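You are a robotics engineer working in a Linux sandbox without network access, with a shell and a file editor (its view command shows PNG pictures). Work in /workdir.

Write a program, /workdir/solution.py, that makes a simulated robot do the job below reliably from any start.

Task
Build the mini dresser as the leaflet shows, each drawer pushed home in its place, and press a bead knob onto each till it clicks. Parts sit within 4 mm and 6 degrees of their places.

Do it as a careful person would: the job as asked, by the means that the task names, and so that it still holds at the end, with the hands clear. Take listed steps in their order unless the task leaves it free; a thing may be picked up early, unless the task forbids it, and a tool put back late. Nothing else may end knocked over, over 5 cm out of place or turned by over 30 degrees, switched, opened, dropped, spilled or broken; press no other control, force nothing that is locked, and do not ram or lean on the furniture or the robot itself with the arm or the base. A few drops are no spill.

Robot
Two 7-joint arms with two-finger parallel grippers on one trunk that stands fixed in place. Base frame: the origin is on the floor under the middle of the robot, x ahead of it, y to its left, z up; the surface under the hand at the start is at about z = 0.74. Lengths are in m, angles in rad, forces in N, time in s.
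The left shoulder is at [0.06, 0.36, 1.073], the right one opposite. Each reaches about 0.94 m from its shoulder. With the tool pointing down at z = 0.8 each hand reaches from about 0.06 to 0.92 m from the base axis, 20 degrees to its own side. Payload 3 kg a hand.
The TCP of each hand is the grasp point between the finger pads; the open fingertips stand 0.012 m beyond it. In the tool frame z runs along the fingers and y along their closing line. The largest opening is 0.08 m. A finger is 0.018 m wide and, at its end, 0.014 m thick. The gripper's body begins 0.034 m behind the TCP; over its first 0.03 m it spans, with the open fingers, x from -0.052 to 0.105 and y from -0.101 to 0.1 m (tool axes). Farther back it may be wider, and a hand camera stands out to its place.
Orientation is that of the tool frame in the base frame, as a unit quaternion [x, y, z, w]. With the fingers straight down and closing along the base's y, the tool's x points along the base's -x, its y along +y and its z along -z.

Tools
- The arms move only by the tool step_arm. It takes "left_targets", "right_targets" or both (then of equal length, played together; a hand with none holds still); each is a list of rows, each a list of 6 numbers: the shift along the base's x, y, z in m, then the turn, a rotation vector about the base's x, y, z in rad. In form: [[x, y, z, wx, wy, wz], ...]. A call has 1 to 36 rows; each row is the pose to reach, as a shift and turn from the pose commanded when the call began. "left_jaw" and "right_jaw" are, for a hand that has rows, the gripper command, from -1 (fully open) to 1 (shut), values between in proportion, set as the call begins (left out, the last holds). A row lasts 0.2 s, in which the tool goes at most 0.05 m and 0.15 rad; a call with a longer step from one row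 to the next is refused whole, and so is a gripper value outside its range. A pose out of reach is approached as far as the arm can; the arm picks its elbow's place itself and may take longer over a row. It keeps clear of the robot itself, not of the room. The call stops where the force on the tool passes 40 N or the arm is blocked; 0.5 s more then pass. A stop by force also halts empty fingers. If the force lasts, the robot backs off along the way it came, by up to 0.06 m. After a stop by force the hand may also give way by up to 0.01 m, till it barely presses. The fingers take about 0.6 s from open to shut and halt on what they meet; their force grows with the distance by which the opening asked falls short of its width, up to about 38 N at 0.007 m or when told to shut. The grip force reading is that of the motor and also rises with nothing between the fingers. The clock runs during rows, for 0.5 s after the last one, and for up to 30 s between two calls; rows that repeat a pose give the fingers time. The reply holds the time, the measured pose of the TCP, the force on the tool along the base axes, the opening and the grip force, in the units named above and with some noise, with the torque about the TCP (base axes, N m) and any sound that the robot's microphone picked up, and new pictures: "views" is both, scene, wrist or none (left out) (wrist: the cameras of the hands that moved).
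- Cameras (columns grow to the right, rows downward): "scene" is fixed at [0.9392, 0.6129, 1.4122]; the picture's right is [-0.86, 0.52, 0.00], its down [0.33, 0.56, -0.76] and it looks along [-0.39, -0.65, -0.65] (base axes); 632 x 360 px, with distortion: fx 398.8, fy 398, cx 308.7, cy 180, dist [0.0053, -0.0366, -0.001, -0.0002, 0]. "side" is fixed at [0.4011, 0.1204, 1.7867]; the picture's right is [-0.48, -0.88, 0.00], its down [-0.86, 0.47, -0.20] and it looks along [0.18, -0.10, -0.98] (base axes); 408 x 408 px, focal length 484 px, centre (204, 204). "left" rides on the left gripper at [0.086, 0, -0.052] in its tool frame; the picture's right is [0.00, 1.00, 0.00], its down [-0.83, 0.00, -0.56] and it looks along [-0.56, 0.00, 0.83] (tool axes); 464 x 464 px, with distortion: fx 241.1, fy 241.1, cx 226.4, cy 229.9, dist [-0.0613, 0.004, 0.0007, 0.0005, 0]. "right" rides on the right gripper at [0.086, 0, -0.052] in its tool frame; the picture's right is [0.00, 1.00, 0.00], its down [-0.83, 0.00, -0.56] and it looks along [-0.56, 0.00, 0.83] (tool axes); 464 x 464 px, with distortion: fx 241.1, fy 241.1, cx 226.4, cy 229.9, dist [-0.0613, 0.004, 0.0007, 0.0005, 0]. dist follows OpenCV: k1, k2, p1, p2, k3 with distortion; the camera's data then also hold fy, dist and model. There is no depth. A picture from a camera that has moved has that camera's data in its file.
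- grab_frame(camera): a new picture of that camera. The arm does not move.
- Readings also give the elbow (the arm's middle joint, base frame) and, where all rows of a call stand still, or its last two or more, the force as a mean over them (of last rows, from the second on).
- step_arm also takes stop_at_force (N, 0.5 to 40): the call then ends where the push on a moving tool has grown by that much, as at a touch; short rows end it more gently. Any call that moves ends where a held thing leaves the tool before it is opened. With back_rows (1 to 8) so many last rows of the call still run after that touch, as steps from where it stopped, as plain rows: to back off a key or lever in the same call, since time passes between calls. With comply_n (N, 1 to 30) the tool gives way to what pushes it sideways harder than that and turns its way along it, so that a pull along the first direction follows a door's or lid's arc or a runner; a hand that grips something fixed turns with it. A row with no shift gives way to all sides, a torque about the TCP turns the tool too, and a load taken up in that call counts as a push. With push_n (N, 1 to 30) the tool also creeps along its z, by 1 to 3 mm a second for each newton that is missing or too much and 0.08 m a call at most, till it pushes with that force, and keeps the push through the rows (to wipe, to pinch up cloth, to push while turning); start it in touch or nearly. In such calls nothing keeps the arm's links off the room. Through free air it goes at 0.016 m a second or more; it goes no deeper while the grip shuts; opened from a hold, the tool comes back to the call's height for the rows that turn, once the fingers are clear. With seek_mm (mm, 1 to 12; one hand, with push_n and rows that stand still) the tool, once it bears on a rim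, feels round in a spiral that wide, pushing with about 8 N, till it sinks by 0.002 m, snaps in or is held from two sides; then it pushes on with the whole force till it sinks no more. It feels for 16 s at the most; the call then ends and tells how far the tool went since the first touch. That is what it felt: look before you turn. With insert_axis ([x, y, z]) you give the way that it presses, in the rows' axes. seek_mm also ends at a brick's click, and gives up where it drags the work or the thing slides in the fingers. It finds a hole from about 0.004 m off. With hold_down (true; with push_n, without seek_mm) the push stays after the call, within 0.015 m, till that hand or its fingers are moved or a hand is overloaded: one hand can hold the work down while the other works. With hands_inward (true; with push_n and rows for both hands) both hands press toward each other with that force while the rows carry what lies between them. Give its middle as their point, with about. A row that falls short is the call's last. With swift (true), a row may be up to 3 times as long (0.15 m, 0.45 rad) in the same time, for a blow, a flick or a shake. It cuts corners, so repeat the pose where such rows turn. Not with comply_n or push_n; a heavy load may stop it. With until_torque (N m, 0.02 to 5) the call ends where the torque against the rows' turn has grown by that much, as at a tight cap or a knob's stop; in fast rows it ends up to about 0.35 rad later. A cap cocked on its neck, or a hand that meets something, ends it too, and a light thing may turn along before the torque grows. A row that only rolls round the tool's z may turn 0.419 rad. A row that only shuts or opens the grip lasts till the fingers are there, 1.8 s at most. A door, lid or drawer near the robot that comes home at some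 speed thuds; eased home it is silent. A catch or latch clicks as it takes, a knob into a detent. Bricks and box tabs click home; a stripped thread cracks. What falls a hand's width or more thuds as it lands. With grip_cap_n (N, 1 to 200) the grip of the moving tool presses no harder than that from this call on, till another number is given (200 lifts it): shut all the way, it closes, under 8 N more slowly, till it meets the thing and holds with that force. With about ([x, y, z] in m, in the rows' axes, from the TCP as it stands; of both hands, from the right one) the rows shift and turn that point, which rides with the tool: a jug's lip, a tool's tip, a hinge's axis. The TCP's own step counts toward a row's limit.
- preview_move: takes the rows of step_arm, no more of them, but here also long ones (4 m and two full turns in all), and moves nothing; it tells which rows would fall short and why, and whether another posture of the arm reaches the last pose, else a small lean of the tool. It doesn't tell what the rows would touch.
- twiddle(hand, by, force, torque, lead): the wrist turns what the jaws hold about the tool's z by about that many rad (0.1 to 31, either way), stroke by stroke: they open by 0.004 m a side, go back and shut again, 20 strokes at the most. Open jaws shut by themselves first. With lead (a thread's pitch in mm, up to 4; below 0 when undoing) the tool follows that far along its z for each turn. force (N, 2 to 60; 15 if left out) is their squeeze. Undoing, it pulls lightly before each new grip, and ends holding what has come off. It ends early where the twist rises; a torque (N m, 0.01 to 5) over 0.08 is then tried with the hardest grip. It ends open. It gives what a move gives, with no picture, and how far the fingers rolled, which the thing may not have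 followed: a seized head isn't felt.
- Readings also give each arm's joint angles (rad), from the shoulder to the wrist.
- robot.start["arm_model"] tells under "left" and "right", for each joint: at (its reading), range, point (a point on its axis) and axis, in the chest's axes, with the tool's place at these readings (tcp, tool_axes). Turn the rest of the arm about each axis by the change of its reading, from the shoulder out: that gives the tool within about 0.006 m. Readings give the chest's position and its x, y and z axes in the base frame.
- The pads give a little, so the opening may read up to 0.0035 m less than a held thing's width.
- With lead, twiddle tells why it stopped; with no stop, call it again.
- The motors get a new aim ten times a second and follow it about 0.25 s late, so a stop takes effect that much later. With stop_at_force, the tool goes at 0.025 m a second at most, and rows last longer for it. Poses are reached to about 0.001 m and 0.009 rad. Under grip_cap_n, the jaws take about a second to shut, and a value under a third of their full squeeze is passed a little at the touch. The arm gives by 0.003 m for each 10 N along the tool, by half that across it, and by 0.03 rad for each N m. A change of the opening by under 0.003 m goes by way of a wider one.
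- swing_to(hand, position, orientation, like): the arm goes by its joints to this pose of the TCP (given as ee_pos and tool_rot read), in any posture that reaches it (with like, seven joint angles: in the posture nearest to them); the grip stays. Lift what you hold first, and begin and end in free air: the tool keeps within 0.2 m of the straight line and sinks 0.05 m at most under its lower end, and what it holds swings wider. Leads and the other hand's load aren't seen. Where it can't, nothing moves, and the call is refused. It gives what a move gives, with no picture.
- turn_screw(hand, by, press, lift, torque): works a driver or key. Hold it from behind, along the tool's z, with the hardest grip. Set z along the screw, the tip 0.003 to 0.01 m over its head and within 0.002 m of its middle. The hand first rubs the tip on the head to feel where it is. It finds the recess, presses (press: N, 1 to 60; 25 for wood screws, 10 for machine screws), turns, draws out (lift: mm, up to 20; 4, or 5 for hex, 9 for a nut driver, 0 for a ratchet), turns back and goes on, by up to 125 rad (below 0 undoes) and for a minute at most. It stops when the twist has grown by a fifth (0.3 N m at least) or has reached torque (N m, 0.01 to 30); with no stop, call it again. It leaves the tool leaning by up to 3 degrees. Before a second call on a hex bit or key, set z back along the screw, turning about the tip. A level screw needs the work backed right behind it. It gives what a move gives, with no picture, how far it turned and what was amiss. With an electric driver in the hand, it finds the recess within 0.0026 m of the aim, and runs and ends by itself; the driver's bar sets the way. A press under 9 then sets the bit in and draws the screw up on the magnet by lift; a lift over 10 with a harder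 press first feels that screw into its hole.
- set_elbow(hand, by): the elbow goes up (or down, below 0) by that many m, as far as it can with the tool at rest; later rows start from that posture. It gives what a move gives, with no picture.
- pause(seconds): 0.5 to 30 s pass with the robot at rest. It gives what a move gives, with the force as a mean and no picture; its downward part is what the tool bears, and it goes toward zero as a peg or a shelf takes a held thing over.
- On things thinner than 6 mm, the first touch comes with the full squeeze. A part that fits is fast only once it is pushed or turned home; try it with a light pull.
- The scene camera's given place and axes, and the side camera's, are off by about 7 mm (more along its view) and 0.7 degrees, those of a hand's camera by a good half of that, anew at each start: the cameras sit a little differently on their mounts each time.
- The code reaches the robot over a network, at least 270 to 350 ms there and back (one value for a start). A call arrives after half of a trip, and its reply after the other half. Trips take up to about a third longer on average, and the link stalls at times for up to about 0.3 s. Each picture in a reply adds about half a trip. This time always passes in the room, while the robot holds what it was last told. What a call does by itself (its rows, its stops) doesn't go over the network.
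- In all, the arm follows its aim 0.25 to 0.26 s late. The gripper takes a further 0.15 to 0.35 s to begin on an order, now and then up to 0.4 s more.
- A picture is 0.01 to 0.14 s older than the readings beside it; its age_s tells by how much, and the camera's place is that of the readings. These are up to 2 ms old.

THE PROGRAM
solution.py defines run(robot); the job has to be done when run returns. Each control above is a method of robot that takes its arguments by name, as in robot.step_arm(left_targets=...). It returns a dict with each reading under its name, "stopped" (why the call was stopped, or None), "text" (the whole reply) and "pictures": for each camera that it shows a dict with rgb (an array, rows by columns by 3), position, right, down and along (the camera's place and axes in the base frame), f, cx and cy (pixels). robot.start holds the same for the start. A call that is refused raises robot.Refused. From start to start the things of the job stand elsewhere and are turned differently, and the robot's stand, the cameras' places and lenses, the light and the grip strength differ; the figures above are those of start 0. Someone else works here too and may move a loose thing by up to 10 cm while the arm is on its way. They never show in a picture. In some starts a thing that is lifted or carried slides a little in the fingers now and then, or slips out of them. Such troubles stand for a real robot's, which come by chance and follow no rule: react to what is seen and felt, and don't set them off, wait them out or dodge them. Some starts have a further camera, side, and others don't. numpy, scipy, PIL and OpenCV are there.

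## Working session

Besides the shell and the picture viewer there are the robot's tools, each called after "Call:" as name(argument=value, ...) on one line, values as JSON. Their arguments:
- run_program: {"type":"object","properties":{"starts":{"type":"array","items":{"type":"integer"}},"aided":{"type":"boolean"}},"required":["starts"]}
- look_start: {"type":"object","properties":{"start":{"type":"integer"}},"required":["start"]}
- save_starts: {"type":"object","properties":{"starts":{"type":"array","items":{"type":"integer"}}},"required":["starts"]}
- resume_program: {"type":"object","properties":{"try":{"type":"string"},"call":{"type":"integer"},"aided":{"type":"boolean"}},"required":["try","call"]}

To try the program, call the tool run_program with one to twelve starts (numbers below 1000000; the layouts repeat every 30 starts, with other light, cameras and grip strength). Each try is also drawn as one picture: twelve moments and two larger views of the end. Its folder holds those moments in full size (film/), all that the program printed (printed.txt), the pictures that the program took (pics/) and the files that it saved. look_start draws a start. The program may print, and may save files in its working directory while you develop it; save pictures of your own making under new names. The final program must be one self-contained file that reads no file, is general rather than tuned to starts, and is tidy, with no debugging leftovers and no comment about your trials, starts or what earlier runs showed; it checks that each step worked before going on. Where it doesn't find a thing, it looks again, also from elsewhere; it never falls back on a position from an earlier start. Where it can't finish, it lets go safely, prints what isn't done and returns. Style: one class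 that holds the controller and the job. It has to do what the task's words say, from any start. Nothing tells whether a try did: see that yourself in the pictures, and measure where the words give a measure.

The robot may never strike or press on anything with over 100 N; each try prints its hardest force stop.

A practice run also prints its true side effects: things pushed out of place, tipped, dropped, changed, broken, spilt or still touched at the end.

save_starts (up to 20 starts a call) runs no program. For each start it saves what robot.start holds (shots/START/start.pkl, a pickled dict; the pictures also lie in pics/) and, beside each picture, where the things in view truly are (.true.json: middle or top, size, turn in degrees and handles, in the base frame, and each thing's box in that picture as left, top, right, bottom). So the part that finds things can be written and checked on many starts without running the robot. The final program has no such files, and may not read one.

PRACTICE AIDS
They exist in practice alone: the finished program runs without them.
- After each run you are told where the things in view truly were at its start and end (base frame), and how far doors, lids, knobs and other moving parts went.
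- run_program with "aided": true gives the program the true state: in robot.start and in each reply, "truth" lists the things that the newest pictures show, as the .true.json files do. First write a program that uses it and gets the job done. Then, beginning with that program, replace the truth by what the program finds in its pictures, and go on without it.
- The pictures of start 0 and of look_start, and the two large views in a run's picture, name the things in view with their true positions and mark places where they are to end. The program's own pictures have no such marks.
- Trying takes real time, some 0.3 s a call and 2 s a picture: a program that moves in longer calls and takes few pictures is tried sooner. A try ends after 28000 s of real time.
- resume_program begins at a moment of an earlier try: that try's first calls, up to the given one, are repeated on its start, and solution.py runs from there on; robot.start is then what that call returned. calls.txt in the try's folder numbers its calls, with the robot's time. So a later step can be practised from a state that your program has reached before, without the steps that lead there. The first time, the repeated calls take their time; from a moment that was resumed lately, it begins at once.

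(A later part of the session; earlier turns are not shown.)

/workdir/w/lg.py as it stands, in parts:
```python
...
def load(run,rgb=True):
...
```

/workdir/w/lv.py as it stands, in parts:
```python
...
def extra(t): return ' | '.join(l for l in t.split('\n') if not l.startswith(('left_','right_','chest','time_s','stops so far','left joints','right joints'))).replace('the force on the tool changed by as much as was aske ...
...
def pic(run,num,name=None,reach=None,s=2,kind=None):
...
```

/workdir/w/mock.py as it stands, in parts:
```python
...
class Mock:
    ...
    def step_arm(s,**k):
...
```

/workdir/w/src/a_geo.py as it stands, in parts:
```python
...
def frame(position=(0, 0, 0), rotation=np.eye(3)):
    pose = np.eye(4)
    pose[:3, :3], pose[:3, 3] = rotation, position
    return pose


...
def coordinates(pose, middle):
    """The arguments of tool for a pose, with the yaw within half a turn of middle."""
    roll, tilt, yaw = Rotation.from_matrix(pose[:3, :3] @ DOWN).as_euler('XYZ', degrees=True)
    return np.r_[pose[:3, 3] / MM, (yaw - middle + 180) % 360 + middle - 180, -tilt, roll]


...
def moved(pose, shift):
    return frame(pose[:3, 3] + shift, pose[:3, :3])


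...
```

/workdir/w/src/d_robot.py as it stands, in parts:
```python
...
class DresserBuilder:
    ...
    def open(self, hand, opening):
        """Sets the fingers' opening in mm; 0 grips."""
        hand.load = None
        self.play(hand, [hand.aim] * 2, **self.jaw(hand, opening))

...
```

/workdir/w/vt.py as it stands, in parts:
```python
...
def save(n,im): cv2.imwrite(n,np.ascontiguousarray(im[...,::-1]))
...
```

```bash
cd /workdir/w && cat proto.py | cut -c1-220 | sed -n 1,140p
```

```text
L='left'; Rr='right'
F40=ori(-179.9,40); LIKE=[0.3,0.6,0.4,2.1,-1.8,0.6,-0.9]
def run(robot):
    x=X(robot); T=robot.start['truth']
    b=[t for t in T if 'wide' in t['name']][0]; x.O=np.array([b['centre'][0]+0.065,b['centre'][1]-0.19,0]); print('O',x.O)
    x.top=[t for t in T if 'dresser top' in t['name']][0]
    try: go(x,x.O)
    finally: x.save()
def st(x,*n,cam='scene',near=True):
    r=x.r.grab_frame(camera=cam) if cam=='scene' else x.snap(cam,'st'); out=[]
    for t in r['truth']:
        c=np.array(t['centre'])-x.O
        if any(k in t['name'] for k in n) and (abs(c[1])<0.1 or not near): out.append('%s %s %d/%d'%(t['name'].split()[-1][:3],(c*1e3).round().astype(int),t['yaw'],t['tilt']))
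    print('     ',' | '.join(out))
def panel(x,src,dst,R):
    x.move(L,np.r_[src[:2],0.93],R,jaw=0.35)
    x.move(L,src+0.035*Z,R)
    x.fine(L,src,R)
    x.move(L,jaw=1,hold=3); x.note(L,'grip')
    x.rel(L,0.02*Z,step=0.01)
    x.move(L,src+0.14*Z,R)
    x.move(L,np.r_[dst[:2],src[2]+0.14],R)
    x.move(L,np.r_[dst[:2],src[2]+0.05],R)
    x.fine(L,np.r_[dst[:2],src[2]+0.022],R); st(x,'panel',cam=L)
    x.rel(L,-0.025*Z,step=0.003,stop_at_force=6); x.note(L,'down')
    x.move(L,jaw=0.35,hold=3)
    x.rel(L,0.07*Z); st(x,'panel',cam=L)
def shelf(x,src,y,R):
    O=x.O
    x.move(L,np.r_[src[:2],0.92],R,jaw=-1)
    x.move(L,src+0.03*Z,R)
    x.fine(L,src,R)
    x.move(L,jaw=1,hold=4); x.note(L,'grip')
    x.move(L,np.r_[src[:2],0.93],R)
    z=src[2]+0.053+0.003
    x.move(L,O+[-0.145,y,0.93],R)
    x.fine(L,O+[-0.132,y,z],R); st(x,'shelf',cam=L)
    x.move(L,O+[-0.065,y,z],R,step=0.005,stop_at_force=6)
    x.move(L,O+[-0.065,y,z-0.002],R); x.note(L,'set')
    x.move(L,jaw=-0.7,hold=3)
    x.move(L,O+[-0.095,y,z],R)
    R=ori(0,22)
    x.fine(L,O+[-0.09,y,0.820],R,jaw=0.75)
    x.move(L,O+[-0.062,y,0.820],R,step=0.005)
    x.move(L,O+[-0.0585,y,0.820],R,step=0.002); x.note(L,'home')
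    x.move(L,O+[-0.11,y,0.84],R); st(x,'shelf','wide',cam=L)
    x.move(L,O+[-0.13,y,0.93],R)
def top(x,O):
    src=np.r_[x.top['centre'][:2],0.774]; a=(x.top['yaw']+90+180)%360-180
    fin=0 if -200<a<60 else -179.9
    a=(a+fin+200)%360-200
    x.move(L,src+0.19*Z,ori(a/2),jaw=-0.7); R=ori(a)
    x.move(L,src+0.19*Z,R); st(x,'top',cam=L,near=False); x.move(L,src+0.04*Z,R); x.fine(L,src,R)
    x.move(L,jaw=1,hold=4); x.note(L,'grip')
    x.move(L,src+0.16*Z,R); x.move(L,src+0.16*Z,ori((a+fin)/2)); R=ori(fin); x.move(L,src+0.16*Z,R)
    x.move(L,O+[0,0,0.92],R); x.fine(L,O+[0,0,0.897],R); st(x,'panel','top',cam=L)
    x.rel(L,-0.016*Z,step=0.0015,stop_at_force=4); x.note(L,'down')
    x.move(L,jaw=-0.5,hold=3); x.rel(L,0.05*Z); st(x,'top','wide')
    x.move(L,O+[-0.15,0.1,0.98],ori(-60))
def stage(x,O,src,dst,jaw):
    R=ori(0)
    x.move(Rr,np.r_[src[:2],0.87],R,jaw=jaw); st(x,'drawer' if jaw<0 else 'bead',cam=Rr,near=False); x.move(Rr,src+0.02*Z,R); x.move(Rr,src+0.004*Z,R,step=0.01); x.move(Rr,src,R)
    x.move(Rr,jaw=1,hold=4); x.note(Rr,'grip')
    x.move(Rr,np.r_[src[:2],0.84],R)
    x.move(Rr,np.r_[dst[0],src[1],0.84],R)
    x.move(Rr,np.r_[dst[:2],0.84],R); x.move(Rr,dst+0.005*Z,R,step=0.02)
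    x.rel(Rr,-0.009*Z,step=0.002,stop_at_force=4)
    x.move(Rr,jaw=jaw,hold=3); x.rel(Rr,0.08*Z); st(x,'drawer','bead',cam=Rr)
    x.move(Rr,O+[-0.15,-0.3,0.95],R)
def drawer(x,O,sx,sy,y,z):
    S=O+[-0.16,0,0]
    stage(x,O,O+[sx,sy,0.773],S+[0,0,0.773],-1)
    g=S+[-0.035,0,0.773]
    x.move(L,g+[-0.02,0,0.12],F40,jaw=-1)
    x.move(L,g+[-0.015,0,0.03],F40); x.fine(L,g,F40); x.move(L,jaw=1,hold=4); x.note(L,'grip')
    h=z+0.025+0.0015
    x.move(L,np.r_[g[:2],h],F40)
    x.fine(L,O+[-0.142,y,h],F40); st(x,'drawer',cam=L)
    x.move(L,O+[-0.063,y,h],F40,step=0.005,stop_at_force=6); x.note(L,'in')
    x.move(L,jaw=-0.7,hold=3); x.move(L,O+[-0.088,y,h],F40)
    x.move(L,O+[-0.087,y,z+0.0245],F40,jaw=0.6,hold=3)
    x.fine(L,O+[-0.067,y,z+0.0245],F40,step=0.005)
    x.move(L,jaw=1,hold=3); x.move(L,jaw=0.8,hold=3)
    x.move(L,O+[-0.0595,y,z+0.0245],F40,step=0.001,stop_at_force=2.5); x.note(L,'home')
    x.move(L,O+[-0.13,y,0.87],F40); st(x,'drawer','top','wide',cam=L)
    x.move(L,O+[-0.15,0.2,0.92],F40)
def bead(x,O,sx,y,z):
    S=O+[-0.16,0,0]
    stage(x,O,O+[sx+0.002,-0.335,0.7625],S+[0.002,0,0.7625],0)
    g=S+[-0.007,0,0.7645]
    x.move(L,g+[-0.03,0,0.08],F40,jaw=0)
    x.move(L,g+[0,0,0.02],F40); x.move(L,g+[0,0,0.003],F40,step=0.01); x.move(L,g,F40); x.move(L,jaw=1,hold=4); x.note(L,'grip')
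    h=z+0.021+0.008
    x.move(L,np.r_[g[:2],h],F40)
    x.move(L,O+[-0.085,y,h],F40)
    x.fine(L,O+[-0.072,y,h],F40); st(x,'bead',cam=L)
    x.move(L,O+[-0.063,y,h],F40,step=0.002,stop_at_force=2.5)
    for i in range(8):
        x.last=x.r.step_arm(left_targets=[[0.001,0,0,0,0,0]]*4)
        F=x.last['left_wrist_force']; e=x.extra()
        print('   ',((x.pose(L)[0]-x.O)*1e3).round(1),F,e[:100])
        if F[0]<-7 or 'snap' in e: break
    st(x,'top','wide','plinth','bead')
    x.move(L,jaw=0.3,hold=3); x.move(L,O+[-0.12,y,h+0.01],F40); st(x,'top','bead',cam=L)
    x.move(L,O+[-0.15,0.2,0.92],F40)
def go(x,O):
    x.move(Rr,O+[-0.15,-0.35,1.0])
    x.move(L,O+[-0.065,0.22,1.0],ori(45))
    panel(x,O+[-0.065,0.22,0.844],O+[0.0415,0.03,0],ori(90,0,-20))
    x.move(L,O+[0.0,0.1,1.0],ori(45))
    R=ori(0,20)
    for ys,yd in((0.143,-0.0605),(0.19,0),(0.237,0.0605)):
        panel(x,O+[0.015,ys,0.844],O+[-0.015,yd,0],R)
    t=6 if O[0]<0.56 else 12
    x.move(L,O+[-0.13,0.1,0.95],ori(0,t))
    shelf(x,O+[-0.11-0.0375,0.335,0.7635],-0.03025,ori(0,t))
    shelf(x,O+[0.015-0.0375,0.335,0.7635],0.03025,ori(0,15))
    top(x,O)
    x.swing(L,O+[-0.17,0.15,0.98],F40,LIKE)
    x.move(L,O+[-0.15,0.2,0.92],F40)
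    drawer(x,O,-0.117,-0.245,0.03025,0.766)
    drawer(x,O,0.008,-0.155,-0.03025,0.766)
    drawer(x,O,-0.117,-0.155,0.03025,0.815)
    drawer(x,O,0.008,-0.245,-0.03025,0.815)
    for sx,y,z in((-0.153,0.03025,0.766),(-0.093,-0.03025,0.766),(-0.033,0.03025,0.815),(0.027,-0.03025,0.815)): bead(x,O,sx,y,z)
```

```bash
cd /workdir/w && python lv.py 013_start73 'drawer|knob' | cut -c1-230 | awk 'NR<=110'
```

```text
#188 step pink drawer 0
   slid pink drawer [0.7 -0.1 -0.3 0.1 3.9 -0.2]
   fit middle panel 0.17 v[64] seat [0.1 -0.5 0.4 -0.1 -0.6 0.2] err [0.9 -0.1 -0.5]
   sway pink drawer [0.1 0.2]
   enter pink drawer [-21.7 0.6 0.9 -0.2 0.2 -0.2] [0.3 0.5 0.4]
   home pink drawer [-5.0 0.5 -3.8 -0.0 -0.0 -0.1] [-0.3 0.3 0.1] 3.10
   home pink drawer [-0.4 -0.4 -0.5 -0.0 -0.0 -0.1] [-0.6 0.7 0.7] 3.10
#226 step teal drawer 0
   slid teal drawer [0.4 -0.0 1.0 -0.2 0.5 -0.1]
   fit right panel 0.25 v[68] seat [-0.4 -0.4 -0.7 -0.1 -0.2 0.1] err [-0.4 -0.2 -1.6]
   sway teal drawer [-0.8 -0.2]
   enter teal drawer [-21.9 -0.5 2.2 -0.1 -0.1 0.1] [0.2 0.7 -0.3]
   home teal drawer [-0.6 0.1 -0.1 -0.0 0.2 -0.1] [0.3 0.1 -0.2] 3.30
#262 step orange drawer 0
   slid orange drawer [0.3 -0.1 0.3 0.4 3.0 -0.1]
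   sway orange drawer [-0.5 0.2]
   enter orange drawer [-21.8 -0.5 1.6 -0.3 0.2 0.1] [-0.1 0.1 0.1]
   home orange drawer [-0.8 0.1 -0.5 0.1 -0.2 0.0] [-0.9 0.4 0.2] 3.00
#298 step blue drawer 0
   slid blue drawer [0.0 -0.0 0.1 -0.1 3.2 0.1]
   sway blue drawer [-0.7 0.1]
   enter blue drawer [-21.9 -0.7 1.2 0.0 -0.3 0.0] [-0.1 0.5 0.8]
   home blue drawer [-0.4 0.1 0.1 -0.0 -0.0 -0.0] [0.3 0.6 -0.4] 3.10
   setback blue drawer the blue drawer is not home
#334 step blue drawer 1
   fit middle panel 0.03 v[78] seat [0.2 -0.5 0.4 0.5 -0.6 0.3] err [-0.0 -0.6 -0.5]
   fit right panel 0.06 v[78] seat [-0.3 -0.3 -0.7 -0.1 -0.2 0.1] err [-0.5 0.1 -1.6]
   sway blue drawer [-0.7 0.1]
   home blue drawer [-0.6 0.1 -0.8 0.1 0.1 0.1] [-1.1 0.2 -0.4] 0.20
   spot pink knob 0.74 v[80] at [-35.4 -336.3 -10.2 0.0 0.0 -0.1] err [-0.6 -0.1 -1.0]
   spot teal knob 0.73 v[80] at [-95.2 -335.9 -10.2 0.0 0.0 -1.8] err [-0.3 -0.0 -1.0]
   spot orange knob 0.72 v[80] at [-155.0 -335.6 -9.8 0.0 0.0 -0.8] err [-0.1 -0.0 -0.7]
   spot blue knob 0.54 v[80] at [26.8 -336.7 -9.6 0.0 0.0 179.6] err [1.7 -0.1 -0.4]
#348 step pink knob 0
   spot pink knob 0.76 v[81] at [-32.8 -336.1 -9.3 -0.0 -0.0 -179.4] err [2.1 0.1 -0.2]
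   hole pink knob 0.78 8.50
   slid pink knob [-0.1 -0.1 -0.8 -0.0 0.9 0.0]
   peg pink knob [-2.1 -0.7 -0.1 0.1 0.1 0.1] [0.1 0.1 -0.6] False
   peg pink knob [-1.2 -0.5 -0.2 0.2 0.2 0.0] [-0.9 0.1 -0.3] False
   peg pink knob [-1.2 -0.4 -0.2 0.2 0.2 0.0] [-0.9 -0.2 -0.1] False
   peg pink knob [-0.8 -0.1 -0.2 0.2 0.2 0.0] [-1.8 -0.3 -0.3] False
   peg pink knob [0.1 -0.4 0.1 0.2 0.1 0.0] [-1.3 -0.4 0.2] False
  #379 676s l r2 [-58.9 31.6 30.2 -180.0 40.7 0.2] F [-1.5 -1.5 0.2] w15.9 heard: snap 
   peg pink knob [0.3 -0.3 0.2 0.2 0.2 0.0] [-1.5 -1.5 0.2] True
   fit pink knob 0.25 v[84] seat [0.7 0.2 -0.3 -0.1 0.7 0.3] err [0.6 0.0 -1.1]
   setback pink knob the pink knob is not seen in its place
#383 step pink knob 1
   setback pink knob the pink knob lies where it cannot be gripped
#384 step teal knob 0
   spot teal knob 0.68 v[85] at [-92.3 -335.6 -9.4 -0.0 -0.0 -179.6] err [2.2 -0.1 -0.3]
   hole teal knob 0.76 8.50
   slid teal knob [0.3 0.0 -0.1 -0.1 0.9 -0.0]
   peg teal knob [-7.0 -0.2 -0.3 0.1 0.3 0.2] [-1.1 0.2 -0.6] False
   peg teal knob [-6.9 -0.1 -0.5 -0.1 -0.1 -0.1] [-1.2 0.4 -0.9] False
   slid teal knob [0.3 0.0 -0.2 -0.2 0.8 -0.1]
   peg teal knob [-7.2 -0.7 0.2 -0.2 -0.2 0.2] [-1.2 0.4 -0.4] False
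   peg teal knob [-7.3 -0.9 0.1 -0.2 -0.2 0.2] [-0.3 -0.2 1.2] False
   slid teal knob [0.2 0.0 -0.2 -0.3 0.9 -0.1]
   peg teal knob [-6.9 -0.4 1.0 0.2 0.0 0.1] [-0.8 -0.5 -0.2] False
   peg teal knob [-1.8 0.6 0.4 0.1 0.0 0.1] [0.2 0.0 1.3] False
   peg teal knob [-1.3 0.8 0.4 0.1 0.0 0.1] [-1.6 -0.1 -0.8] False
   peg teal knob [-1.2 0.8 0.4 0.1 0.0 0.1] [-1.0 -0.6 0.2] False
  #432 762s l r2 [-59.5 -31.3 30.4 -179.7 40.7 0.7] F [-0.9 -0.6 -0.6] w15.7 heard: snap 
   peg teal knob [-0.3 0.4 0.4 0.2 0.2 0.1] [-0.9 -0.6 -0.6] True
  #433 763s l r2 [-59.5 -30.9 30.7 -179.9 40.7 0.4] F [-3.1 0.8 0.6] w29.9 heard: pop 
   fit teal knob 0.09 v[90] seat [-2.1 -1.2 -0.6 -0.1 1.2 0.4] err [1.0 0.2 -1.5]
   setback teal knob the teal knob is not seen in its place
#436 step teal knob 1
   setback teal knob the teal knob lies where it cannot be gripped
#437 step orange knob 0
   spot orange knob 0.75 v[91] at [-152.4 -335.7 -9.3 -0.0 -0.0 -179.4] err [1.9 -0.1 -0.2]
   hole orange knob 0.72 8.50
   fit orange knob 0.36 v[93] seat [-74.1 0.0 2.8 -0.1 4.9 -0.3] err [0.9 -0.2 0.9]
   slid orange knob [0.9 -0.1 2.2 -0.1 5.0 0.1]
   peg orange knob [-2.7 0.3 0.5 0.1 0.3 0.2] [0.3 0.7 0.0] False
   peg orange knob [-1.8 0.6 0.4 0.1 0.3 0.0] [-0.3 0.0 0.5] False
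   peg orange knob [-0.6 0.2 0.5 0.1 0.3 0.2] [-1.1 0.2 -0.2] False
   peg orange knob [-0.6 0.1 0.5 0.1 0.3 0.0] [-1.3 -1.2 0.8] False
   peg orange knob [0.3 0.3 0.6 0.1 0.3 0.2] [-0.4 0.1 0.4] False
   peg orange knob [1.2 0.9 0.7 0.1 0.3 0.0] [-1.3 -0.8 1.1] False
  #469 822s l r2 [-59.2 30.1 75.7 -179.9 44.6 0.2] F [-2.1 -0.7 1.2] w16.0 heard: snap 
   peg orange knob [1.6 0.4 0.2 0.0 0.5 0.1] [-2.1 -0.7 1.2] True
   fit plinth 0.00 v[94] seat [0.0 0.0 0.0 0.0 0.0 0.0] err [24.4 30.7 -30.8]
   fit orange knob 0.00 v[94] seat [2.3 -1.3 0.4 -0.0 0.1 0.5] err [-13.3 -2.3 -3.4]
   setback orange knob the orange knob is not seen in its place
#473 step orange knob 1
   setback orange knob the orange knob lies where it cannot be gripped
#474 step blue knob 0
   spot blue knob 0.73 v[95] at [25.4 -336.5 -9.4 0.0 0.0 -0.2] err [-0.4 0.2 -0.2]
   hole blue knob 0.20 8.50
  #480 preview right hand would fall short: row 7 (row 7: joint 7 at its end (1 is at the shoulder); short by 0.02 m and 1.885 rad; another posture of the arm reaches the last pose)
   spot blue knob 0.76 v[96] at [25.8 -336.7 -9.4 0.0 0.0 -0.4] err [-0.0 -0.0 -0.2]
   hole blue knob 0.28 8.50
  #488 853s r r20 [-11.4 -335.4 18.7 180.0 0.2 0.2] F [-1.0 0.0 0.0] w16.3 the right forearm leant on something, up to 36 N | stopped in row 5 (right hand): the arm was blocked q [2.0, -0.86, -2.14, 2.22, -1.18, 0.76, -2.44]
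   setback blue knob the right arm was stopped
#493 step blue knob 1
   spot blue knob 0.71 v[97] at [27.6 -337.1 -9.5 0.0 0.0 179.4] err [2.9 -0.4 -0.3]
   hole blue knob 0.81 8.50
  #508 897s r r11 [-133.2 -253.1 153.2 0.3 0.1 0.2] F [0.9 -0.5 -0.3] w40.3 the right forearm leant on something, up to 54 N | stopped in row 10 (right hand): the arm was blocked (forearm on something outside) q [1.44, -0.76, -1.4
   setback blue knob the right arm was stopped
  #510 901s r r2 [-138.6 -267.4 191.1 0.5 0.3 0.2] F [-0.5 0.4 -0.6] w40.3 the right forearm leant on something, up to 26 N | stopped in row 2 (right hand): the arm was blocked (forearm on something outside) q [1.28, -0.78, -1.23,
```

```bash
cd /workdir/w && python - <<'E'
from lv import *
ims=[]
for n in(77,83,84,90,93,94):
    V,it,oth=pic('013_start73',n); ims.append(V.raw[::-1,::-1])
save('a.png',np.vstack([np.hstack(ims[:3]),np.hstack(ims[3:])]))
L=load('013_start73',False); n=-1
for e in L:
    if e[0]!='mark':
        n+=1
        if n in(432,433,434,469,470,471): print(n,e[0],{k:(np.round(np.array(v[-1])*1e3,1) if 'targ' in k else v) for k,v in e[1].items()},extra(e[2]['text'])[:200],e[2].get('left_wrist_force'),e[2].get('left_ee_pos'))
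E
```

```text
432 step_arm {'left_targets': array([0.7, 0.0, 0.0, 0.0, 0.0, 0.0])} heard: snap [-0.9, -0.6, -0.6] [0.5265, -0.0856, 0.7956]
433 step_arm {'left_targets': array([0.0, 0.0, 0.0, 0.0, 0.0, 0.0]), 'left_jaw': 0.25} heard: pop [-3.1, 0.8, 0.6] [0.5265, -0.0852, 0.7959]
434 step_arm {'left_targets': array([-30.0, -0.0, 0.0, -0.0, 0.0, 0.0])}  [0.0, 0.4, -0.2] [0.4974, -0.0862, 0.7951]
469 step_arm {'left_targets': array([0.7, 0.0, 0.0, 0.0, 0.0, 0.0])} heard: snap [-2.1, -0.7, 1.2] [0.5268, -0.0241, 0.8409]
470 step_arm {'left_targets': array([0.0, 0.0, 0.0, 0.0, 0.0, 0.0]), 'left_jaw': 0.25}  [-0.9, -0.2, -0.1] [0.5275, -0.0234, 0.841]
471 step_arm {'left_targets': array([-30.0, -0.1, 0.0, -0.0, 0.0, 0.0])}  [1.1, -0.2, -1.0] [0.4978, -0.0236, 0.8398]
```

View /workdir/w/a.png

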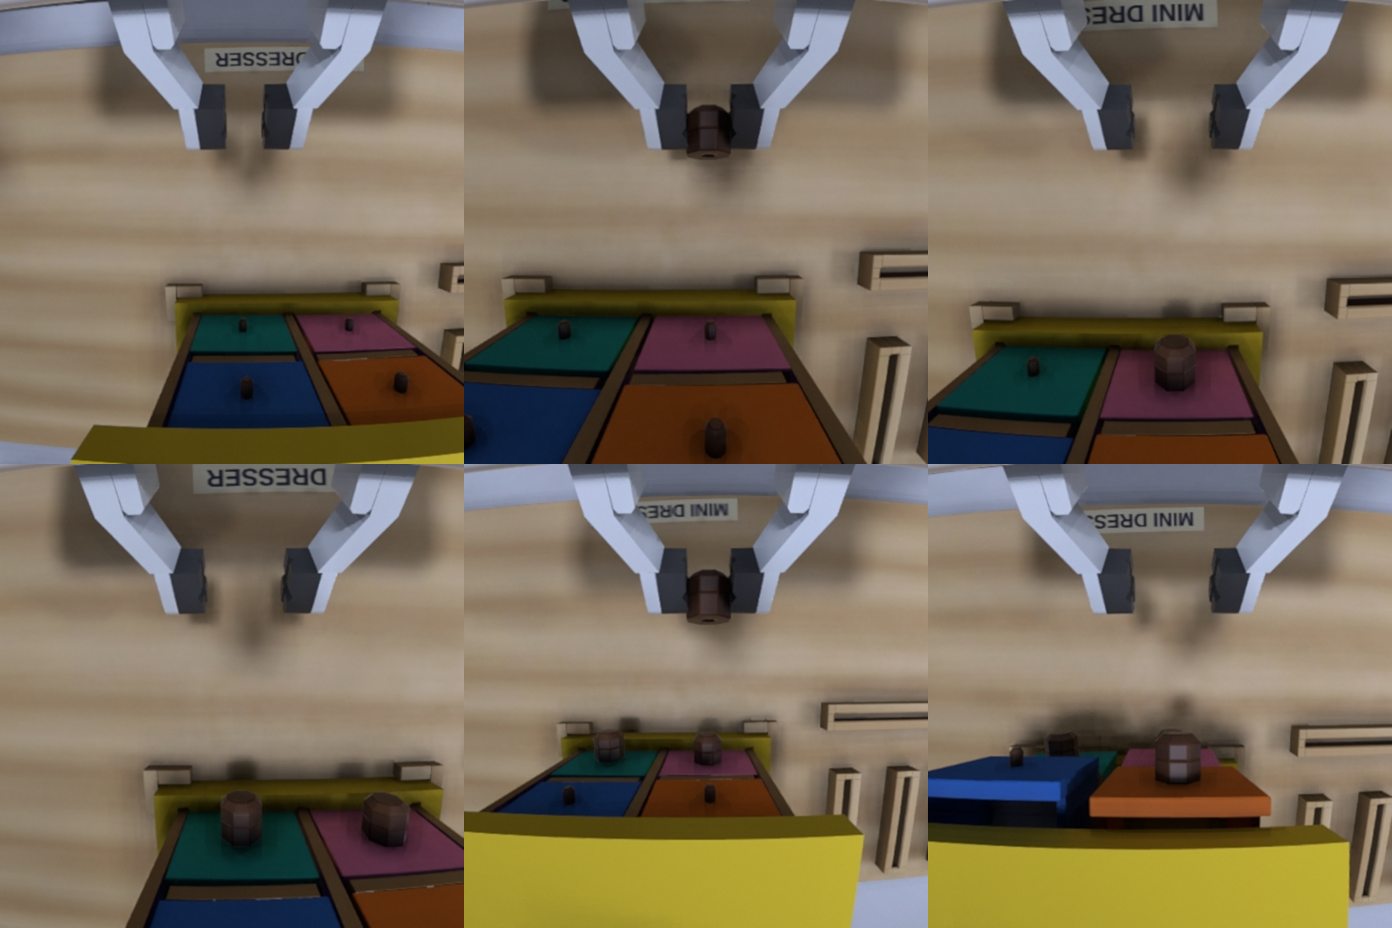

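```bash
cd /workdir/w && python - <<'E'
from lv import *
L=load('013_start73',False); n=-1; O=np.array([.585,-.055,.766])
for e in L:
    if e[0]!='mark':
        n+=1
        if 455<=n<=476:
            r=e[2]
            if e[0]=='step_arm':
                h='left' if 'left_targets' in e[1] else 'right'
                T=frame(r[h+'_ee_pos'],Rot.from_quat(r[h+'_tool_rot']).as_matrix())
                print(n,r['time_s'],h,len(e[1][h+'_targets']),coordinates(moved(T,-O),-70),r[h+'_wrist_force'],r[h+'_ft_torque'],r[h+'_joint angles'],extra(r['text'])[:80])
            elif r.get('truth'):
                print(n,e[0],[(t['name'].split()[-1],((t['centre']-O)*1e3).round().tolist(),t['tilt']) for t in r['truth'] if abs(t['centre'][1]-O[1])<.1])
E
ls ../runs/013_start73/film
```

```text
455 799.4 left 1 [-165.2 1.0 43.3 -180.1 39.9 -0.1] [0.2, -0.4, 1.1] [-0.03, 0.0, -0.02] [0.435, 0.504, 0.492, 2.257, -1.737, 0.724, -0.754] 
456 802.7 left 10 [-164.7 0.8 -2.9 -180.0 39.5 -0.2] [0.5, 0.7, 1.2] [0.03, 0.02, 0.0] [0.463, 0.628, 0.457, 2.201, -1.834, 0.747, -0.67] stopped in row 10 (left hand): TOUCH
457 804.5 left 2 [-164.7 0.8 -2.9 -180.0 39.5 -0.2] [-0.1, 0.2, -0.8] [0.0, 0.02, 0.02] [0.463, 0.628, 0.457, 2.201, -1.836, 0.747, -0.67] 
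458 805.8 left 2 [-165.1 0.7 9.4 -180.1 39.5 -0.3] [1.0, -0.6, -0.4] [-0.02, 0.01, 0.01] [0.457, 0.595, 0.464, 2.217, -1.808, 0.738, -0.693] 
459 807.3 left 3 [-133.2 30.7 78.3 -180.2 40.0 -0.3] [0.3, 0.0, 0.0] [0.01, -0.01, 0.02] [0.363, 0.393, 0.463, 2.3, -1.714, 0.627, -0.84] 
460 808.3 left 1 [-133.4 30.6 78.1 -180.2 40.1 -0.2] [-0.1, 0.3, 0.8] [-0.01, -0.01, 0.02] [0.363, 0.393, 0.463, 2.3, -1.716, 0.628, -0.84] 
461 grab_frame [('panel', [-4.0, 58.0, 43.0], 0), ('panel', [-4.0, 0.0, 43.0], 0), ('panel', [-4.0, -58.0, 43.0], 1), ('panel', [43.0, 0.0, 43.0], 1), ('shelf', [-3.0, 30.0, 47.0], 0), ('shelf', [-1.0, -30.0, 47.0], 0), ('top', [2.0, 0.0, 106.0], 0), ('drawer', [-5.0, 31.0, 21.0], 90), ('drawer', [-5.0, -31.0, 21.0], 90), ('drawer', [-6.0, 31.0, 70.0], 90), ('drawer', [-5.0, -30.0, 70.0], 90), ('knob', [-52.0, 31.0, 21.0], 90), ('knob', [-55.0, -31.0, 21.0], 91), ('knob', [-127.0, 31.0, 71.0], 91), ('board', [-70.0, 0.0, -16.0], 0)]
462 811.1 left 5 [-70.0 30.9 74.3 -179.7 44.7 0.4] [-0.2, -1.2, 0.4] [0.04, -0.02, 0.03] [0.36, 0.489, 0.407, 2.168, -1.822, 0.658, -0.833] 
463 814.3 left 12 [-62.5 30.7 75.2 -179.5 44.7 0.6] [0.3, 0.7, 0.0] [0.0, -0.02, 0.0] [0.354, 0.497, 0.401, 2.15, -1.819, 0.653, -0.848] 
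464 815.5 left 2 [-61.6 31.1 75.1 -179.7 44.7 0.4] [-0.3, 0.0, 0.5] [0.0, 0.02, -0.03] [0.354, 0.497, 0.4, 2.149, -1.819, 0.651, -0.848] 
465 816.7 left 2 [-60.4 30.6 75.2 -179.5 44.7 0.6] [-1.1, 0.2, -0.2] [0.01, 0.03, -0.01] [0.354, 0.501, 0.4, 2.145, -1.819, 0.651, -0.852] 
466 818.0 left 2 [-60.4 30.6 75.2 -179.7 44.7 0.4] [-1.3, -1.2, 0.8] [-0.04, 0.0, 0.01] [0.354, 0.501, 0.4, 2.145, -1.819, 0.651, -0.852] 
467 819.2 left 2 [-59.5 30.7 75.3 -179.5 44.7 0.6] [-0.4, 0.1, 0.4] [0.0, -0.01, -0.01] [0.353, 0.501, 0.4, 2.143, -1.819, 0.649, -0.853] 
468 820.4 left 2 [-58.6 31.4 75.4 -179.7 44.7 0.4] [-1.3, -0.8, 1.1] [0.0, -0.01, -0.07] [0.353, 0.501, 0.398, 2.143, -1.819, 0.648, -0.853] 
469 821.6 left 2 [-58.2 30.9 74.9 -179.6 44.6 0.4] [-2.1, -0.7, 1.2] [-0.01, 0.07, -0.02] [0.353, 0.504, 0.398, 2.14, -1.817, 0.646, -0.857] heard: snap
470 823.3 left 2 [-57.5 31.6 75.0 -179.6 45.0 0.7] [-0.9, -0.2, -0.1] [-0.02, 0.02, 0.01] [0.354, 0.503, 0.396, 2.142, -1.824, 0.651, -0.852] 
471 824.7 left 3 [-87.2 31.4 73.8 -179.6 45.0 0.7] [1.1, -0.2, -1.0] [-0.02, 0.05, 0.0] [0.375, 0.464, 0.414, 2.21, -1.824, 0.677, -0.801] 
472 826.1 left 3 [-148.9 31.3 65.0 -179.7 40.1 0.2] [0.7, -0.1, 0.4] [0.02, -0.03, -0.02] [0.394, 0.408, 0.457, 2.318, -1.738, 0.651, -0.782] 
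473 grab_frame [('panel', [-11.0, 58.0, 49.0], 11), ('panel', [-11.0, 0.0, 49.0], 11), ('panel', [-5.0, -57.0, 43.0], 0), ('panel', [41.0, 1.0, 43.0], 0), ('shelf', [-25.0, 31.0, 51.0], 9), ('shelf', [-29.0, -30.0, 50.0], 10), ('top', [-19.0, 0.0, 112.0], 11), ('drawer', [-26.0, 31.0, 21.0], 90), ('drawer', [-23.0, -29.0, 21.0], 90), ('drawer', [-36.0, 33.0, 73.0], 99), ('drawer', [-40.0, -29.0, 72.0], 100), ('knob', [-73.0, 31.0, 21.0], 90), ('knob', [-72.0, -31.0, 21.0], 91), ('knob', [-83.0, 33.0, 65.0], 99), ('board', [-70.0, 0.0, -16.0], 0)]
474 829.1 left 7 [-139.7 210.4 163.6 -179.9 40.0 0.1] [1.0, 0.1, 0.0] [0.02, 0.04, -0.01] [0.145, -0.136, 0.281, 2.69, -1.836, 0.246, -0.939] 
475 830.2 left 1 [-139.7 210.1 163.7 -179.7 40.0 0.2] [0.5, -0.8, 0.4] [0.03, 0.02, -0.06] [0.145, -0.134, 0.283, 2.69, -1.833, 0.25, -0.942] 
476 preview_move [('panel', [-11.0, 58.0, 49.0], 11), ('panel', [-11.0, 0.0, 49.0], 11), ('panel', [-5.0, -57.0, 43.0], 0), ('panel', [41.0, 1.0, 43.0], 0), ('shelf', [-26.0, 31.0, 51.0], 9), ('shelf', [-29.0, -30.0, 50.0], 9), ('top', [-19.0, 0.0, 112.0], 11), ('drawer', [-26.0, 31.0, 21.0], 90), ('drawer', [-23.0, -29.0, 21.0], 90), ('drawer', [-37.0, 33.0, 73.0], 99), ('drawer', [-40.0, -29.0, 72.0], 99), ('knob', [-73.0, 31.0, 21.0], 90), ('knob', [-72.0, -31.0, 21.0], 91), ('knob', [-83.0, 33.0, 65.0], 99), ('board', [-70.0, 0.0, -16.0], 0)]
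00_0s.png
01_40s.png
02_79s.png
03_103s.png
04_146s.png
05_207s.png
06_286s.png
07_403s.png
08_559s.png
09_661s.png
10_773s.png
11_901s.png
```

```bash
cd /workdir/w && cat mock.py | cut -c1-240; cat lg.py
```

```text
import sys,os,numpy as np,time
src=open('/workdir/solution.py').read(); exec(compile(src,'/workdir/solution.py','exec'))
np.set_printoptions(suppress=True,precision=1,linewidth=170)
RGB={'wood':(150,127,100),'white':(170,167,175),'yellow':(170,155,30),'orange':(160,70,15),'teal':(15,120,108),'blue':(20,60,140),'purple':(85,55,120),'pink':(150,62,95),'brown':(62,40,35),'groove':(60,54,8),'hand':(60,60,60)}
class Mock:
    class Refused(Exception): pass
    def __init__(s,O=(600,20),top=(-150,30,70)):
        s.K=K=make_kit(); s.o=o=at(*O,748); K['plinth'].pose=o@at(z=18); s.rows=s.calls=s.pics=0
        for n,a in{'back panel':at(-65,190,57,90),'right panel':at(25,140,57),'middle panel':at(25,190,57),'left panel':at(25,240,57),'right shelf':at(-110,335,11.5),'left shelf':at(15,335,11.5),
            'pink drawer':at(-117,-245,21),'teal drawer':at(8,-155,21),'orange drawer':at(-117,-155,21),'blue drawer':at(8,-245,21),'top':at(top[0],top[1],6,top[2]),
            'pink knob':at(-153.5,-335,8.1),'teal knob':at(-93.5,-335,8.1),'orange knob':at(-33.5,-335,8.1),'blue knob':at(26.5,-335,8.1)}.items(): K[n].pose=o@a
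        s.board=thing('b','wood',[box((-230,90),400,(-8,0),'wood')]); s.board.pose=o
        s.P={'left':tool(556,278,991),'right':tool(572,-306,1052)}; s.w={'left':80,'right':80}; s.held={}
        s.start=s.reply(); s.start['pictures']={h:s.pic(h) for h in s.P}
    def reply(s,text=''):
        r={'text':text,'stopped':None,'pictures':{}}
        for h,P in s.P.items(): r.update({h+'_ee_pos':list(P[:3,3]),h+'_tool_rot':list(Rotation.from_matrix(P[:3,:3]).as_quat()),h+'_wrist_force':[0,0,0],h+'_gripper_width':s.w[h]*MM})
        return r
    def pic(s,h):
        s.pics+=1; C=s.P[h]@MOUNT; uv=np.mgrid[:464,:464][::-1].reshape(2,-1).T; rays=unit(np.c_[(uv-230)/241,np.ones(len(uv))])@C[:3,:3].T
        hs=[]
        for g in s.P: b=copy(hand_shape(round(s.w[g]))); b.pose=s.P[g]; b.solids=b.solids[:5]; hs.append(b)
        hit=cast(list(s.K.values())+[s.board]+hs,C[:3,3],rays)
        im=np.array([RGB[p] for p in PAINTS])[hit.paint]*(0.75+0.25*hit.normal@unit(np.array([-.3,.4,.85])))[:,None]; im[hit.index<0]=(150,148,155)
        im=cv2.GaussianBlur(im.reshape(464,464,3),(0,0),.6).astype(np.uint8)
        return dict(rgb=im,position=C[:3,3],right=C[:3,0],down=C[:3,1],along=C[:3,2],f=241,cx=230,cy=230)
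    def grab_frame(s,camera): return {'pictures':{camera:s.pic(camera)}}
    def preview_move(s,**k): return {'text':'ok'}
    def step_arm(s,**k):
        h='left' if 'left_targets' in k else 'right'; R=np.array(k[h+'_targets']); s.rows+=len(R); s.calls+=1; text=''
        assert len(R)<=36
        T=[np.eye(4)]+[twist(r) for r in R]
        for a,b in zip(T,T[1:]):
            d=apart(a,b)
            if d[0]>50 or d[1]>8.59: raise s.Refused('long row %s'%d)
        if h+'_jaw' in k:
            s.w0=s.w[h]; s.w[h]=40*(1-k[h+'_jaw'])
            if s.w[h]>0:
                if h in s.held:
                    p=s.held.pop(h)[0]
                    if h=='left':
                        if 'knob' in p.name: pass
                        else: print('  released',p.name,offset(s.o@at(z=18)@p.seat,p.pose))
                        if p.name.endswith(('shelf','drawer')): p.pose=s.o@at(z=18)@p.seat
            else:
                G=np.array(list(product((-6,0,6),np.arange(-s.w0/2,s.w0/2,.25),(0,4,8,11)))); ys=G[:,1]
                for p in list(s.K.values())[1:]:
                    pts=apply(inverse(p.pose)@s.P[h],G*MM); ins=np.any([((pts@b.planes[:,:3].T+b.planes[:,3])<0).all(1) for b in p.solids],0)
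                    if ins.any() and ('drawer' not in p.name or apart(p.pose,s.o@at(z=18)@p.seat)[0]>20): s.w[h]=np.ptp(ys[ins]); s.held[h]=(p,inverse(s.P[h])@p.pose)
        s.P[h]=frame(s.P[h][:3,3]+R[-1,:3],T[-1][:3,:3]@s.P[h][:3,:3])
        if h in s.held:
            p,H=s.held[h]; p.pose=s.P[h]@H
            if 'knob' in p.name and h=='left' and -54<offset(s.o,p.pose)[0]: text='heard: snap'
        return s.reply(text)
def mark(self,*a):
    if a[0] in('fit','spot','cal'):
        if a[4]<0.45 or a[0]!='fit': print('   ',a[0],a[1],'%.2f'%a[4])
    elif a[0] in('step','slid','under','hole'): print(*a,'|',m.calls,m.rows,m.pics,int(time.process_time()))
DresserBuilder.mark=mark
m=Mock(*eval(sys.argv[1])) if sys.argv[1:] else Mock()
DresserBuilder(m).run(); print(m.calls,m.rows,m.pics)
import pickle,glob,os,numpy as np,cv2
from scipy.spatial.transform import Rotation as Rot
np.set_printoptions(suppress=True,precision=2,linewidth=170)
def load(run,rgb=True):
    run=run if os.path.isdir(run) else '/workdir/runs/'+run
    L=pickle.load(open(run+'/log.pkl','rb'))
    if rgb:
        files={c:sorted(glob.glob(run+'/pics/*_%s.png'%c),key=lambda f:int(os.path.basename(f).split('_')[0])) for c in('left','right','scene','side')}
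        for e in L:
            if e[0]!='mark':
                for c,p in (e[2].get('pictures') or {}).items():
                    p['file']=files[c].pop(0); p['rgb']=cv2.imread(p['file'])[...,::-1].copy()
    return L
```

```bash
cd /workdir/w && cat > arm.py <<'E'
import numpy as np,pickle,cv2
from scipy.spatial.transform import Rotation as Rot
D=pickle.load(open('/workdir/shots/0/start.pkl','rb')); AM={h:{k:np.array(v) for k,v in m.items()} for h,m in D['arm_model'].items() if h in('left','right')}; CH=np.array(D['chest position'])
RV=lambda w:cv2.Rodrigues(np.array(w,float))[0]
LOG=lambda R:Rot.from_matrix(R).as_rotvec()
def fk(h,q):
    m=AM[h]; R=np.eye(3); t=np.zeros(3); pts=[];ax=[]
    for i in range(7):
        p=R@m['point'][i]+t; a=R@m['axis'][i]; pts.append(p+CH); ax.append(a)
        Q=RV(a/np.linalg.norm(a)*(q[i]-m['at'][i])); R=Q@R; t=Q@(t-p)+p
    return R@m['tcp']+t+CH,R@m['tool_axes'].T,np.array(pts),np.array(ax)
def track(h,q,p,R,it=3,wr=.3,null=None,W=np.ones(7)):
    lo,hi=AM[h]['range'].T
    for _ in range(it):
        x,X,pts,ax=fk(h,q); J=np.r_[np.cross(ax,x-pts).T,ax.T*wr]
        e=np.r_[p-x,LOG(R@X.T)*wr]
        Ji=(J*W).T@np.linalg.inv((J*W)@J.T+1e-5*np.eye(6)); dq=Ji@e
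        if null: dq=dq+(np.eye(7)-Ji@J)@null(q)
        dq*=min(1,.3/max(abs(dq).max(),1e-9))
        q=np.clip(q+dq,lo,hi)
    return q
E
cat > t10.py <<'E'
from arm import *
import glob
np.set_printoptions(precision=2,suppress=True,linewidth=200)
S=[]
for f in sorted(glob.glob('/workdir/runs/013_*/log.pkl')):
    L=pickle.load(open(f,'rb')); last=L[0][2]
    for e in L[1:]:
        if e[0]=='mark' or 'time_s' not in e[2] or 'left_joint angles' not in e[2]: continue
        if e[0]=='step_arm' and not e[2]['stopped'] and 'reach' not in e[2]['text']:
            h='left' if 'left_targets' in e[1] else 'right'; rows=np.array(e[1][h+'_targets'])
            if len(rows)>=1: S.append((h,np.array(last[h+'_joint angles']),rows,np.array(e[2][h+'_joint angles'])))
        last=e[2]
def sim(s,**k):
    h,q,rows,q1=s; p,R,_,_=fk(h,q)
    for r in rows: q=track(h,q,p+r[:3],RV(r[3:])@R,**k)
    return q
big=[s for s in S if abs(s[3]-s[1]).max()>.5]
print(len(S),len(big))
for s in big[::6][:40]:
    q=sim(s); print(s[0][0],len(s[2]),s[1],'->',s[3],'err',s[3]-q)
E
python t10.py
```

```text
917 170
l 8 [ 0.3  -0.01  0.12  2.28  0.    0.87  0.42] -> [ 0.18 -0.59 -0.1   2.61 -0.06  1.12 -0.13] err [-0.    0.   -0.   -0.   -0.    0.   -0.01]
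l 15 [ 0.18 -0.59 -0.1   2.61 -0.06  1.12 -0.13] -> [0.43 0.94 0.11 0.87 0.08 1.63 0.5 ] err [-0.   -0.01  0.01  0.03 -0.   -0.02  0.  ]
l 16 [ 0.15  0.35  0.09  1.87 -0.1   1.09 -0.31] -> [0.3  0.31 0.01 1.96 0.08 0.93 0.87] err [-0.    0.    0.   -0.   -0.01  0.01  0.  ]
l 13 [ 0.11  0.43 -0.04  2.58  0.   -0.11  0.08] -> [ 1.1   0.6  -0.39  2.07  0.11  0.33  0.69] err [ 0.    0.   -0.    0.   -0.01 -0.01  0.01]
r 12 [ 0.51 -0.09 -0.5   2.71  1.41  0.91 -2.5 ] -> [ 0.54 -0.13 -0.28  2.6   1.    0.39 -1.6 ] err [-0.01 -0.    0.    0.    0.    0.01 -0.01]
r 8 [ 0.73  0.21 -0.19  2.09  0.15  1.    0.45] -> [ 0.52  0.35 -0.3   2.32  0.22  0.5   0.05] err [ 0.01  0.01 -0.01 -0.01  0.02  0.   -0.02]
r 11 [ 0.27 -0.51  0.09  2.55  0.05  1.1   0.07] -> [0.43 0.51 0.26 1.64 0.09 1.28 0.64] err [ 0.   -0.01 -0.    0.01  0.   -0.   -0.  ]
l 16 [0.3  0.36 0.26 1.86 0.1  1.23 0.51] -> [ 0.56  0.28  0.13  2.11 -0.06  0.76  1.77] err [ 0.   -0.   -0.    0.   -0.01  0.    0.  ]
l 25 [ 0.07 -0.12  0.24  2.52  0.13  0.79  0.82] -> [ 0.21 -0.15  0.05  2.74  0.01  0.56 -1.31] err [ 0.   -0.   -0.   -0.   -0.01  0.    0.01]
r 17 [ 0.67  1.01 -0.12  0.89  0.1   1.26  1.8 ] -> [ 0.21  0.01 -0.09  2.21 -0.01  0.91 -0.22] err [-0.01 -0.    0.01 -0.    0.    0.    0.  ]
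l 13 [ 0.04  0.47  0.12  1.7  -0.14  1.14 -0.39] -> [-0.11  0.35  0.29  2.07 -0.15  0.74 -1.29] err [ 0.01 -0.   -0.    0.   -0.01  0.    0.01]
l 13 [ 0.99  0.66 -0.43  1.99  0.09  0.24  0.59] -> [ 0.11  0.59 -0.12  2.    0.21  0.31 -0.18] err [ 0.02  0.   -0.01  0.    0.01 -0.01 -0.  ]
l 25 [-0.42  0.41  0.83  2.27  0.76  0.48 -1.9 ] -> [ 0.12  0.85  0.47  1.28 -0.39  1.1  -2.52] err [-0.   -0.    0.    0.01  0.   -0.    0.01]
r 17 [ 0.49  0.22 -0.28  2.18  0.09  0.75  0.15] -> [ 0.35  0.72  0.02  1.6  -0.02  0.82 -1.2 ] err [ 0.01  0.   -0.01 -0.01  0.01  0.01 -0.01]
r 12 [ 0.37  0.52 -0.2   2.26  0.28  0.38 -0.08] -> [ 0.84  0.76 -0.19  1.76  0.22  0.65  0.53] err [ 0. -0. -0.  0.  0.  0.  0.]
r 18 [0.61 0.57 0.11 1.51 0.17 1.33 0.65] -> [ 0.51  0.35  0.21  2.01 -0.1   0.79 -0.54] err [ 0.03 -0.   -0.03  0.    0.02 -0.   -0.01]
r 15 [ 0.09  0.27  0.38  2.15 -0.15  0.75 -0.75] -> [ 0.35  0.32  0.22  2.14 -0.1   0.7   0.63] err [ 0.    0.   -0.   -0.    0.    0.01  0.  ]
l 17 [ 0.49  0.49  0.23  1.87 -0.15  0.8   0.81] -> [ 0.16  0.48  0.48  1.87 -0.29  0.87 -0.79] err [ 0.01 -0.   -0.01 -0.    0.    0.01 -0.  ]
l 18 [ 0.34  0.64  0.31  1.63 -0.24  0.92 -0.83] -> [ 0.5   0.39  0.02  2.01 -0.08  0.67  0.57] err [-0. -0.  0. -0. -0. -0. -0.]
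l 8 [ 0.52  0.25  0.03  2.63 -0.03  0.26  0.58] -> [-0.02  0.17  0.82  2.48  1.41  0.35 -0.55] err [ 0.03 -0.   -0.03 -0.    0.01  0.   -0.02]
l 6 [ 0.05  0.01  0.71  2.45 -1.32  0.48 -1.23] -> [-0.1  -0.15  0.52  2.69 -1.86  0.21 -0.9 ] err [ 0.02  0.   -0.02  0.   -0.01  0.    0.01]
l 8 [ 0.25  0.56  0.61  2.29 -1.88  0.77 -0.72] -> [-0.06 -0.15  0.48  2.69 -1.83  0.21 -0.93] err [ 0.03 -0.   -0.03  0.    0.01 -0.   -0.02]
r 11 [ 0.45  0.29  0.22  2.47 -0.17  0.39  0.83] -> [ 0.06 -0.22 -0.02  2.72 -0.    0.64  0.04] err [ 0.01  0.   -0.02 -0.    0.   -0.01 -0.01]
l 8 [ 0.01 -0.14  0.42  2.69 -1.84  0.23 -0.92] -> [ 0.35  0.43  0.64  2.33 -1.66  0.77 -0.78] err [ 0.02 -0.01 -0.02  0.    0.01 -0.01 -0.  ]
r 12 [ 0.34  0.39 -0.32  2.55  0.5   0.25 -0.44] -> [ 1.07  0.42 -0.31  2.43  0.4   0.33  0.4 ] err [-0.   -0.    0.   -0.   -0.01 -0.    0.  ]
l 8 [ 0.12 -0.14  0.31  2.69 -1.84  0.24 -0.94] -> [ 0.42  0.45  0.51  2.28 -1.68  0.71 -0.8 ] err [ 0.01 -0.   -0.01 -0.    0.   -0.    0.  ]
r 13 [ 0.18 -0.52  0.17  2.56  0.09  1.1   0.03] -> [ 0.34  1.16  0.18  0.49 -0.02  1.82  0.44] err [ 0.01  0.04 -0.02 -0.08  0.02  0.04 -0.01]
l 12 [ 0.62  1.06 -0.01  0.78  0.01  1.3   1.67] -> [ 0.48  0.86  0.15  1.22 -0.13  1.07  0.63] err [-0.   -0.01  0.    0.02  0.   -0.02 -0.  ]
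r 17 [ 0.07  0.   -0.14  2.22  0.    0.92 -0.43] -> [ 0.2  -0.02 -0.09  2.46  0.98  0.51 -1.67] err [-0.    0.    0.01 -0.   -0.01 -0.01  0.01]
```

```bash
cd /workdir && cat > solution.py <<'E'
import numpy as np
def run(robot):
    def show(t,r): print(t,r['time_s'],r['right_ee_pos'],np.round(r['right_tool_rot'],3),r['right_elbow'],r['right_joint angles'],'|',' '.join(l for l in r['text'].split('\n') if not l.startswith(('left','right_','right j','chest','time_s')))[:200])
    def mv(d,n): return robot.step_arm(right_targets=[list(np.array(d)*(i+1)/n) for i in range(n)])
    show('s',robot.start)
    show('mv',mv([-0.05,0.1,-0.08,0,0,0],5))
    show('el0',robot.set_elbow(hand='right',by=0.2))
    show('yaw',mv([0,0,0,0,0,1.5],12))
    show('el1',robot.set_elbow(hand='right',by=0.2))
    show('el2',robot.set_elbow(hand='right',by=0.2))
    show('hold',mv([0,0,0,0,0,0],2))
    show('yaw',mv([0,0,0,0,0,1.5],12))
    show('el3',robot.set_elbow(hand='right',by=0.02))
    show('el4',robot.set_elbow(hand='right',by=0.2))
    show('yaw',mv([0,0,0,0,0,-3],24))
    show('el5',robot.set_elbow(hand='right',by=0.2))
    r=mv([0,0,0,0,0,0],2); show('hold',r)
    q=np.array(r['right_joint angles']); q[0]-=0.4; q[2]+=0.4
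    show('sw',robot.swing_to(hand='right',position=r['right_ee_pos'],orientation=r['right_tool_rot'],like=list(q)))
E
```

```text
(no output)
```

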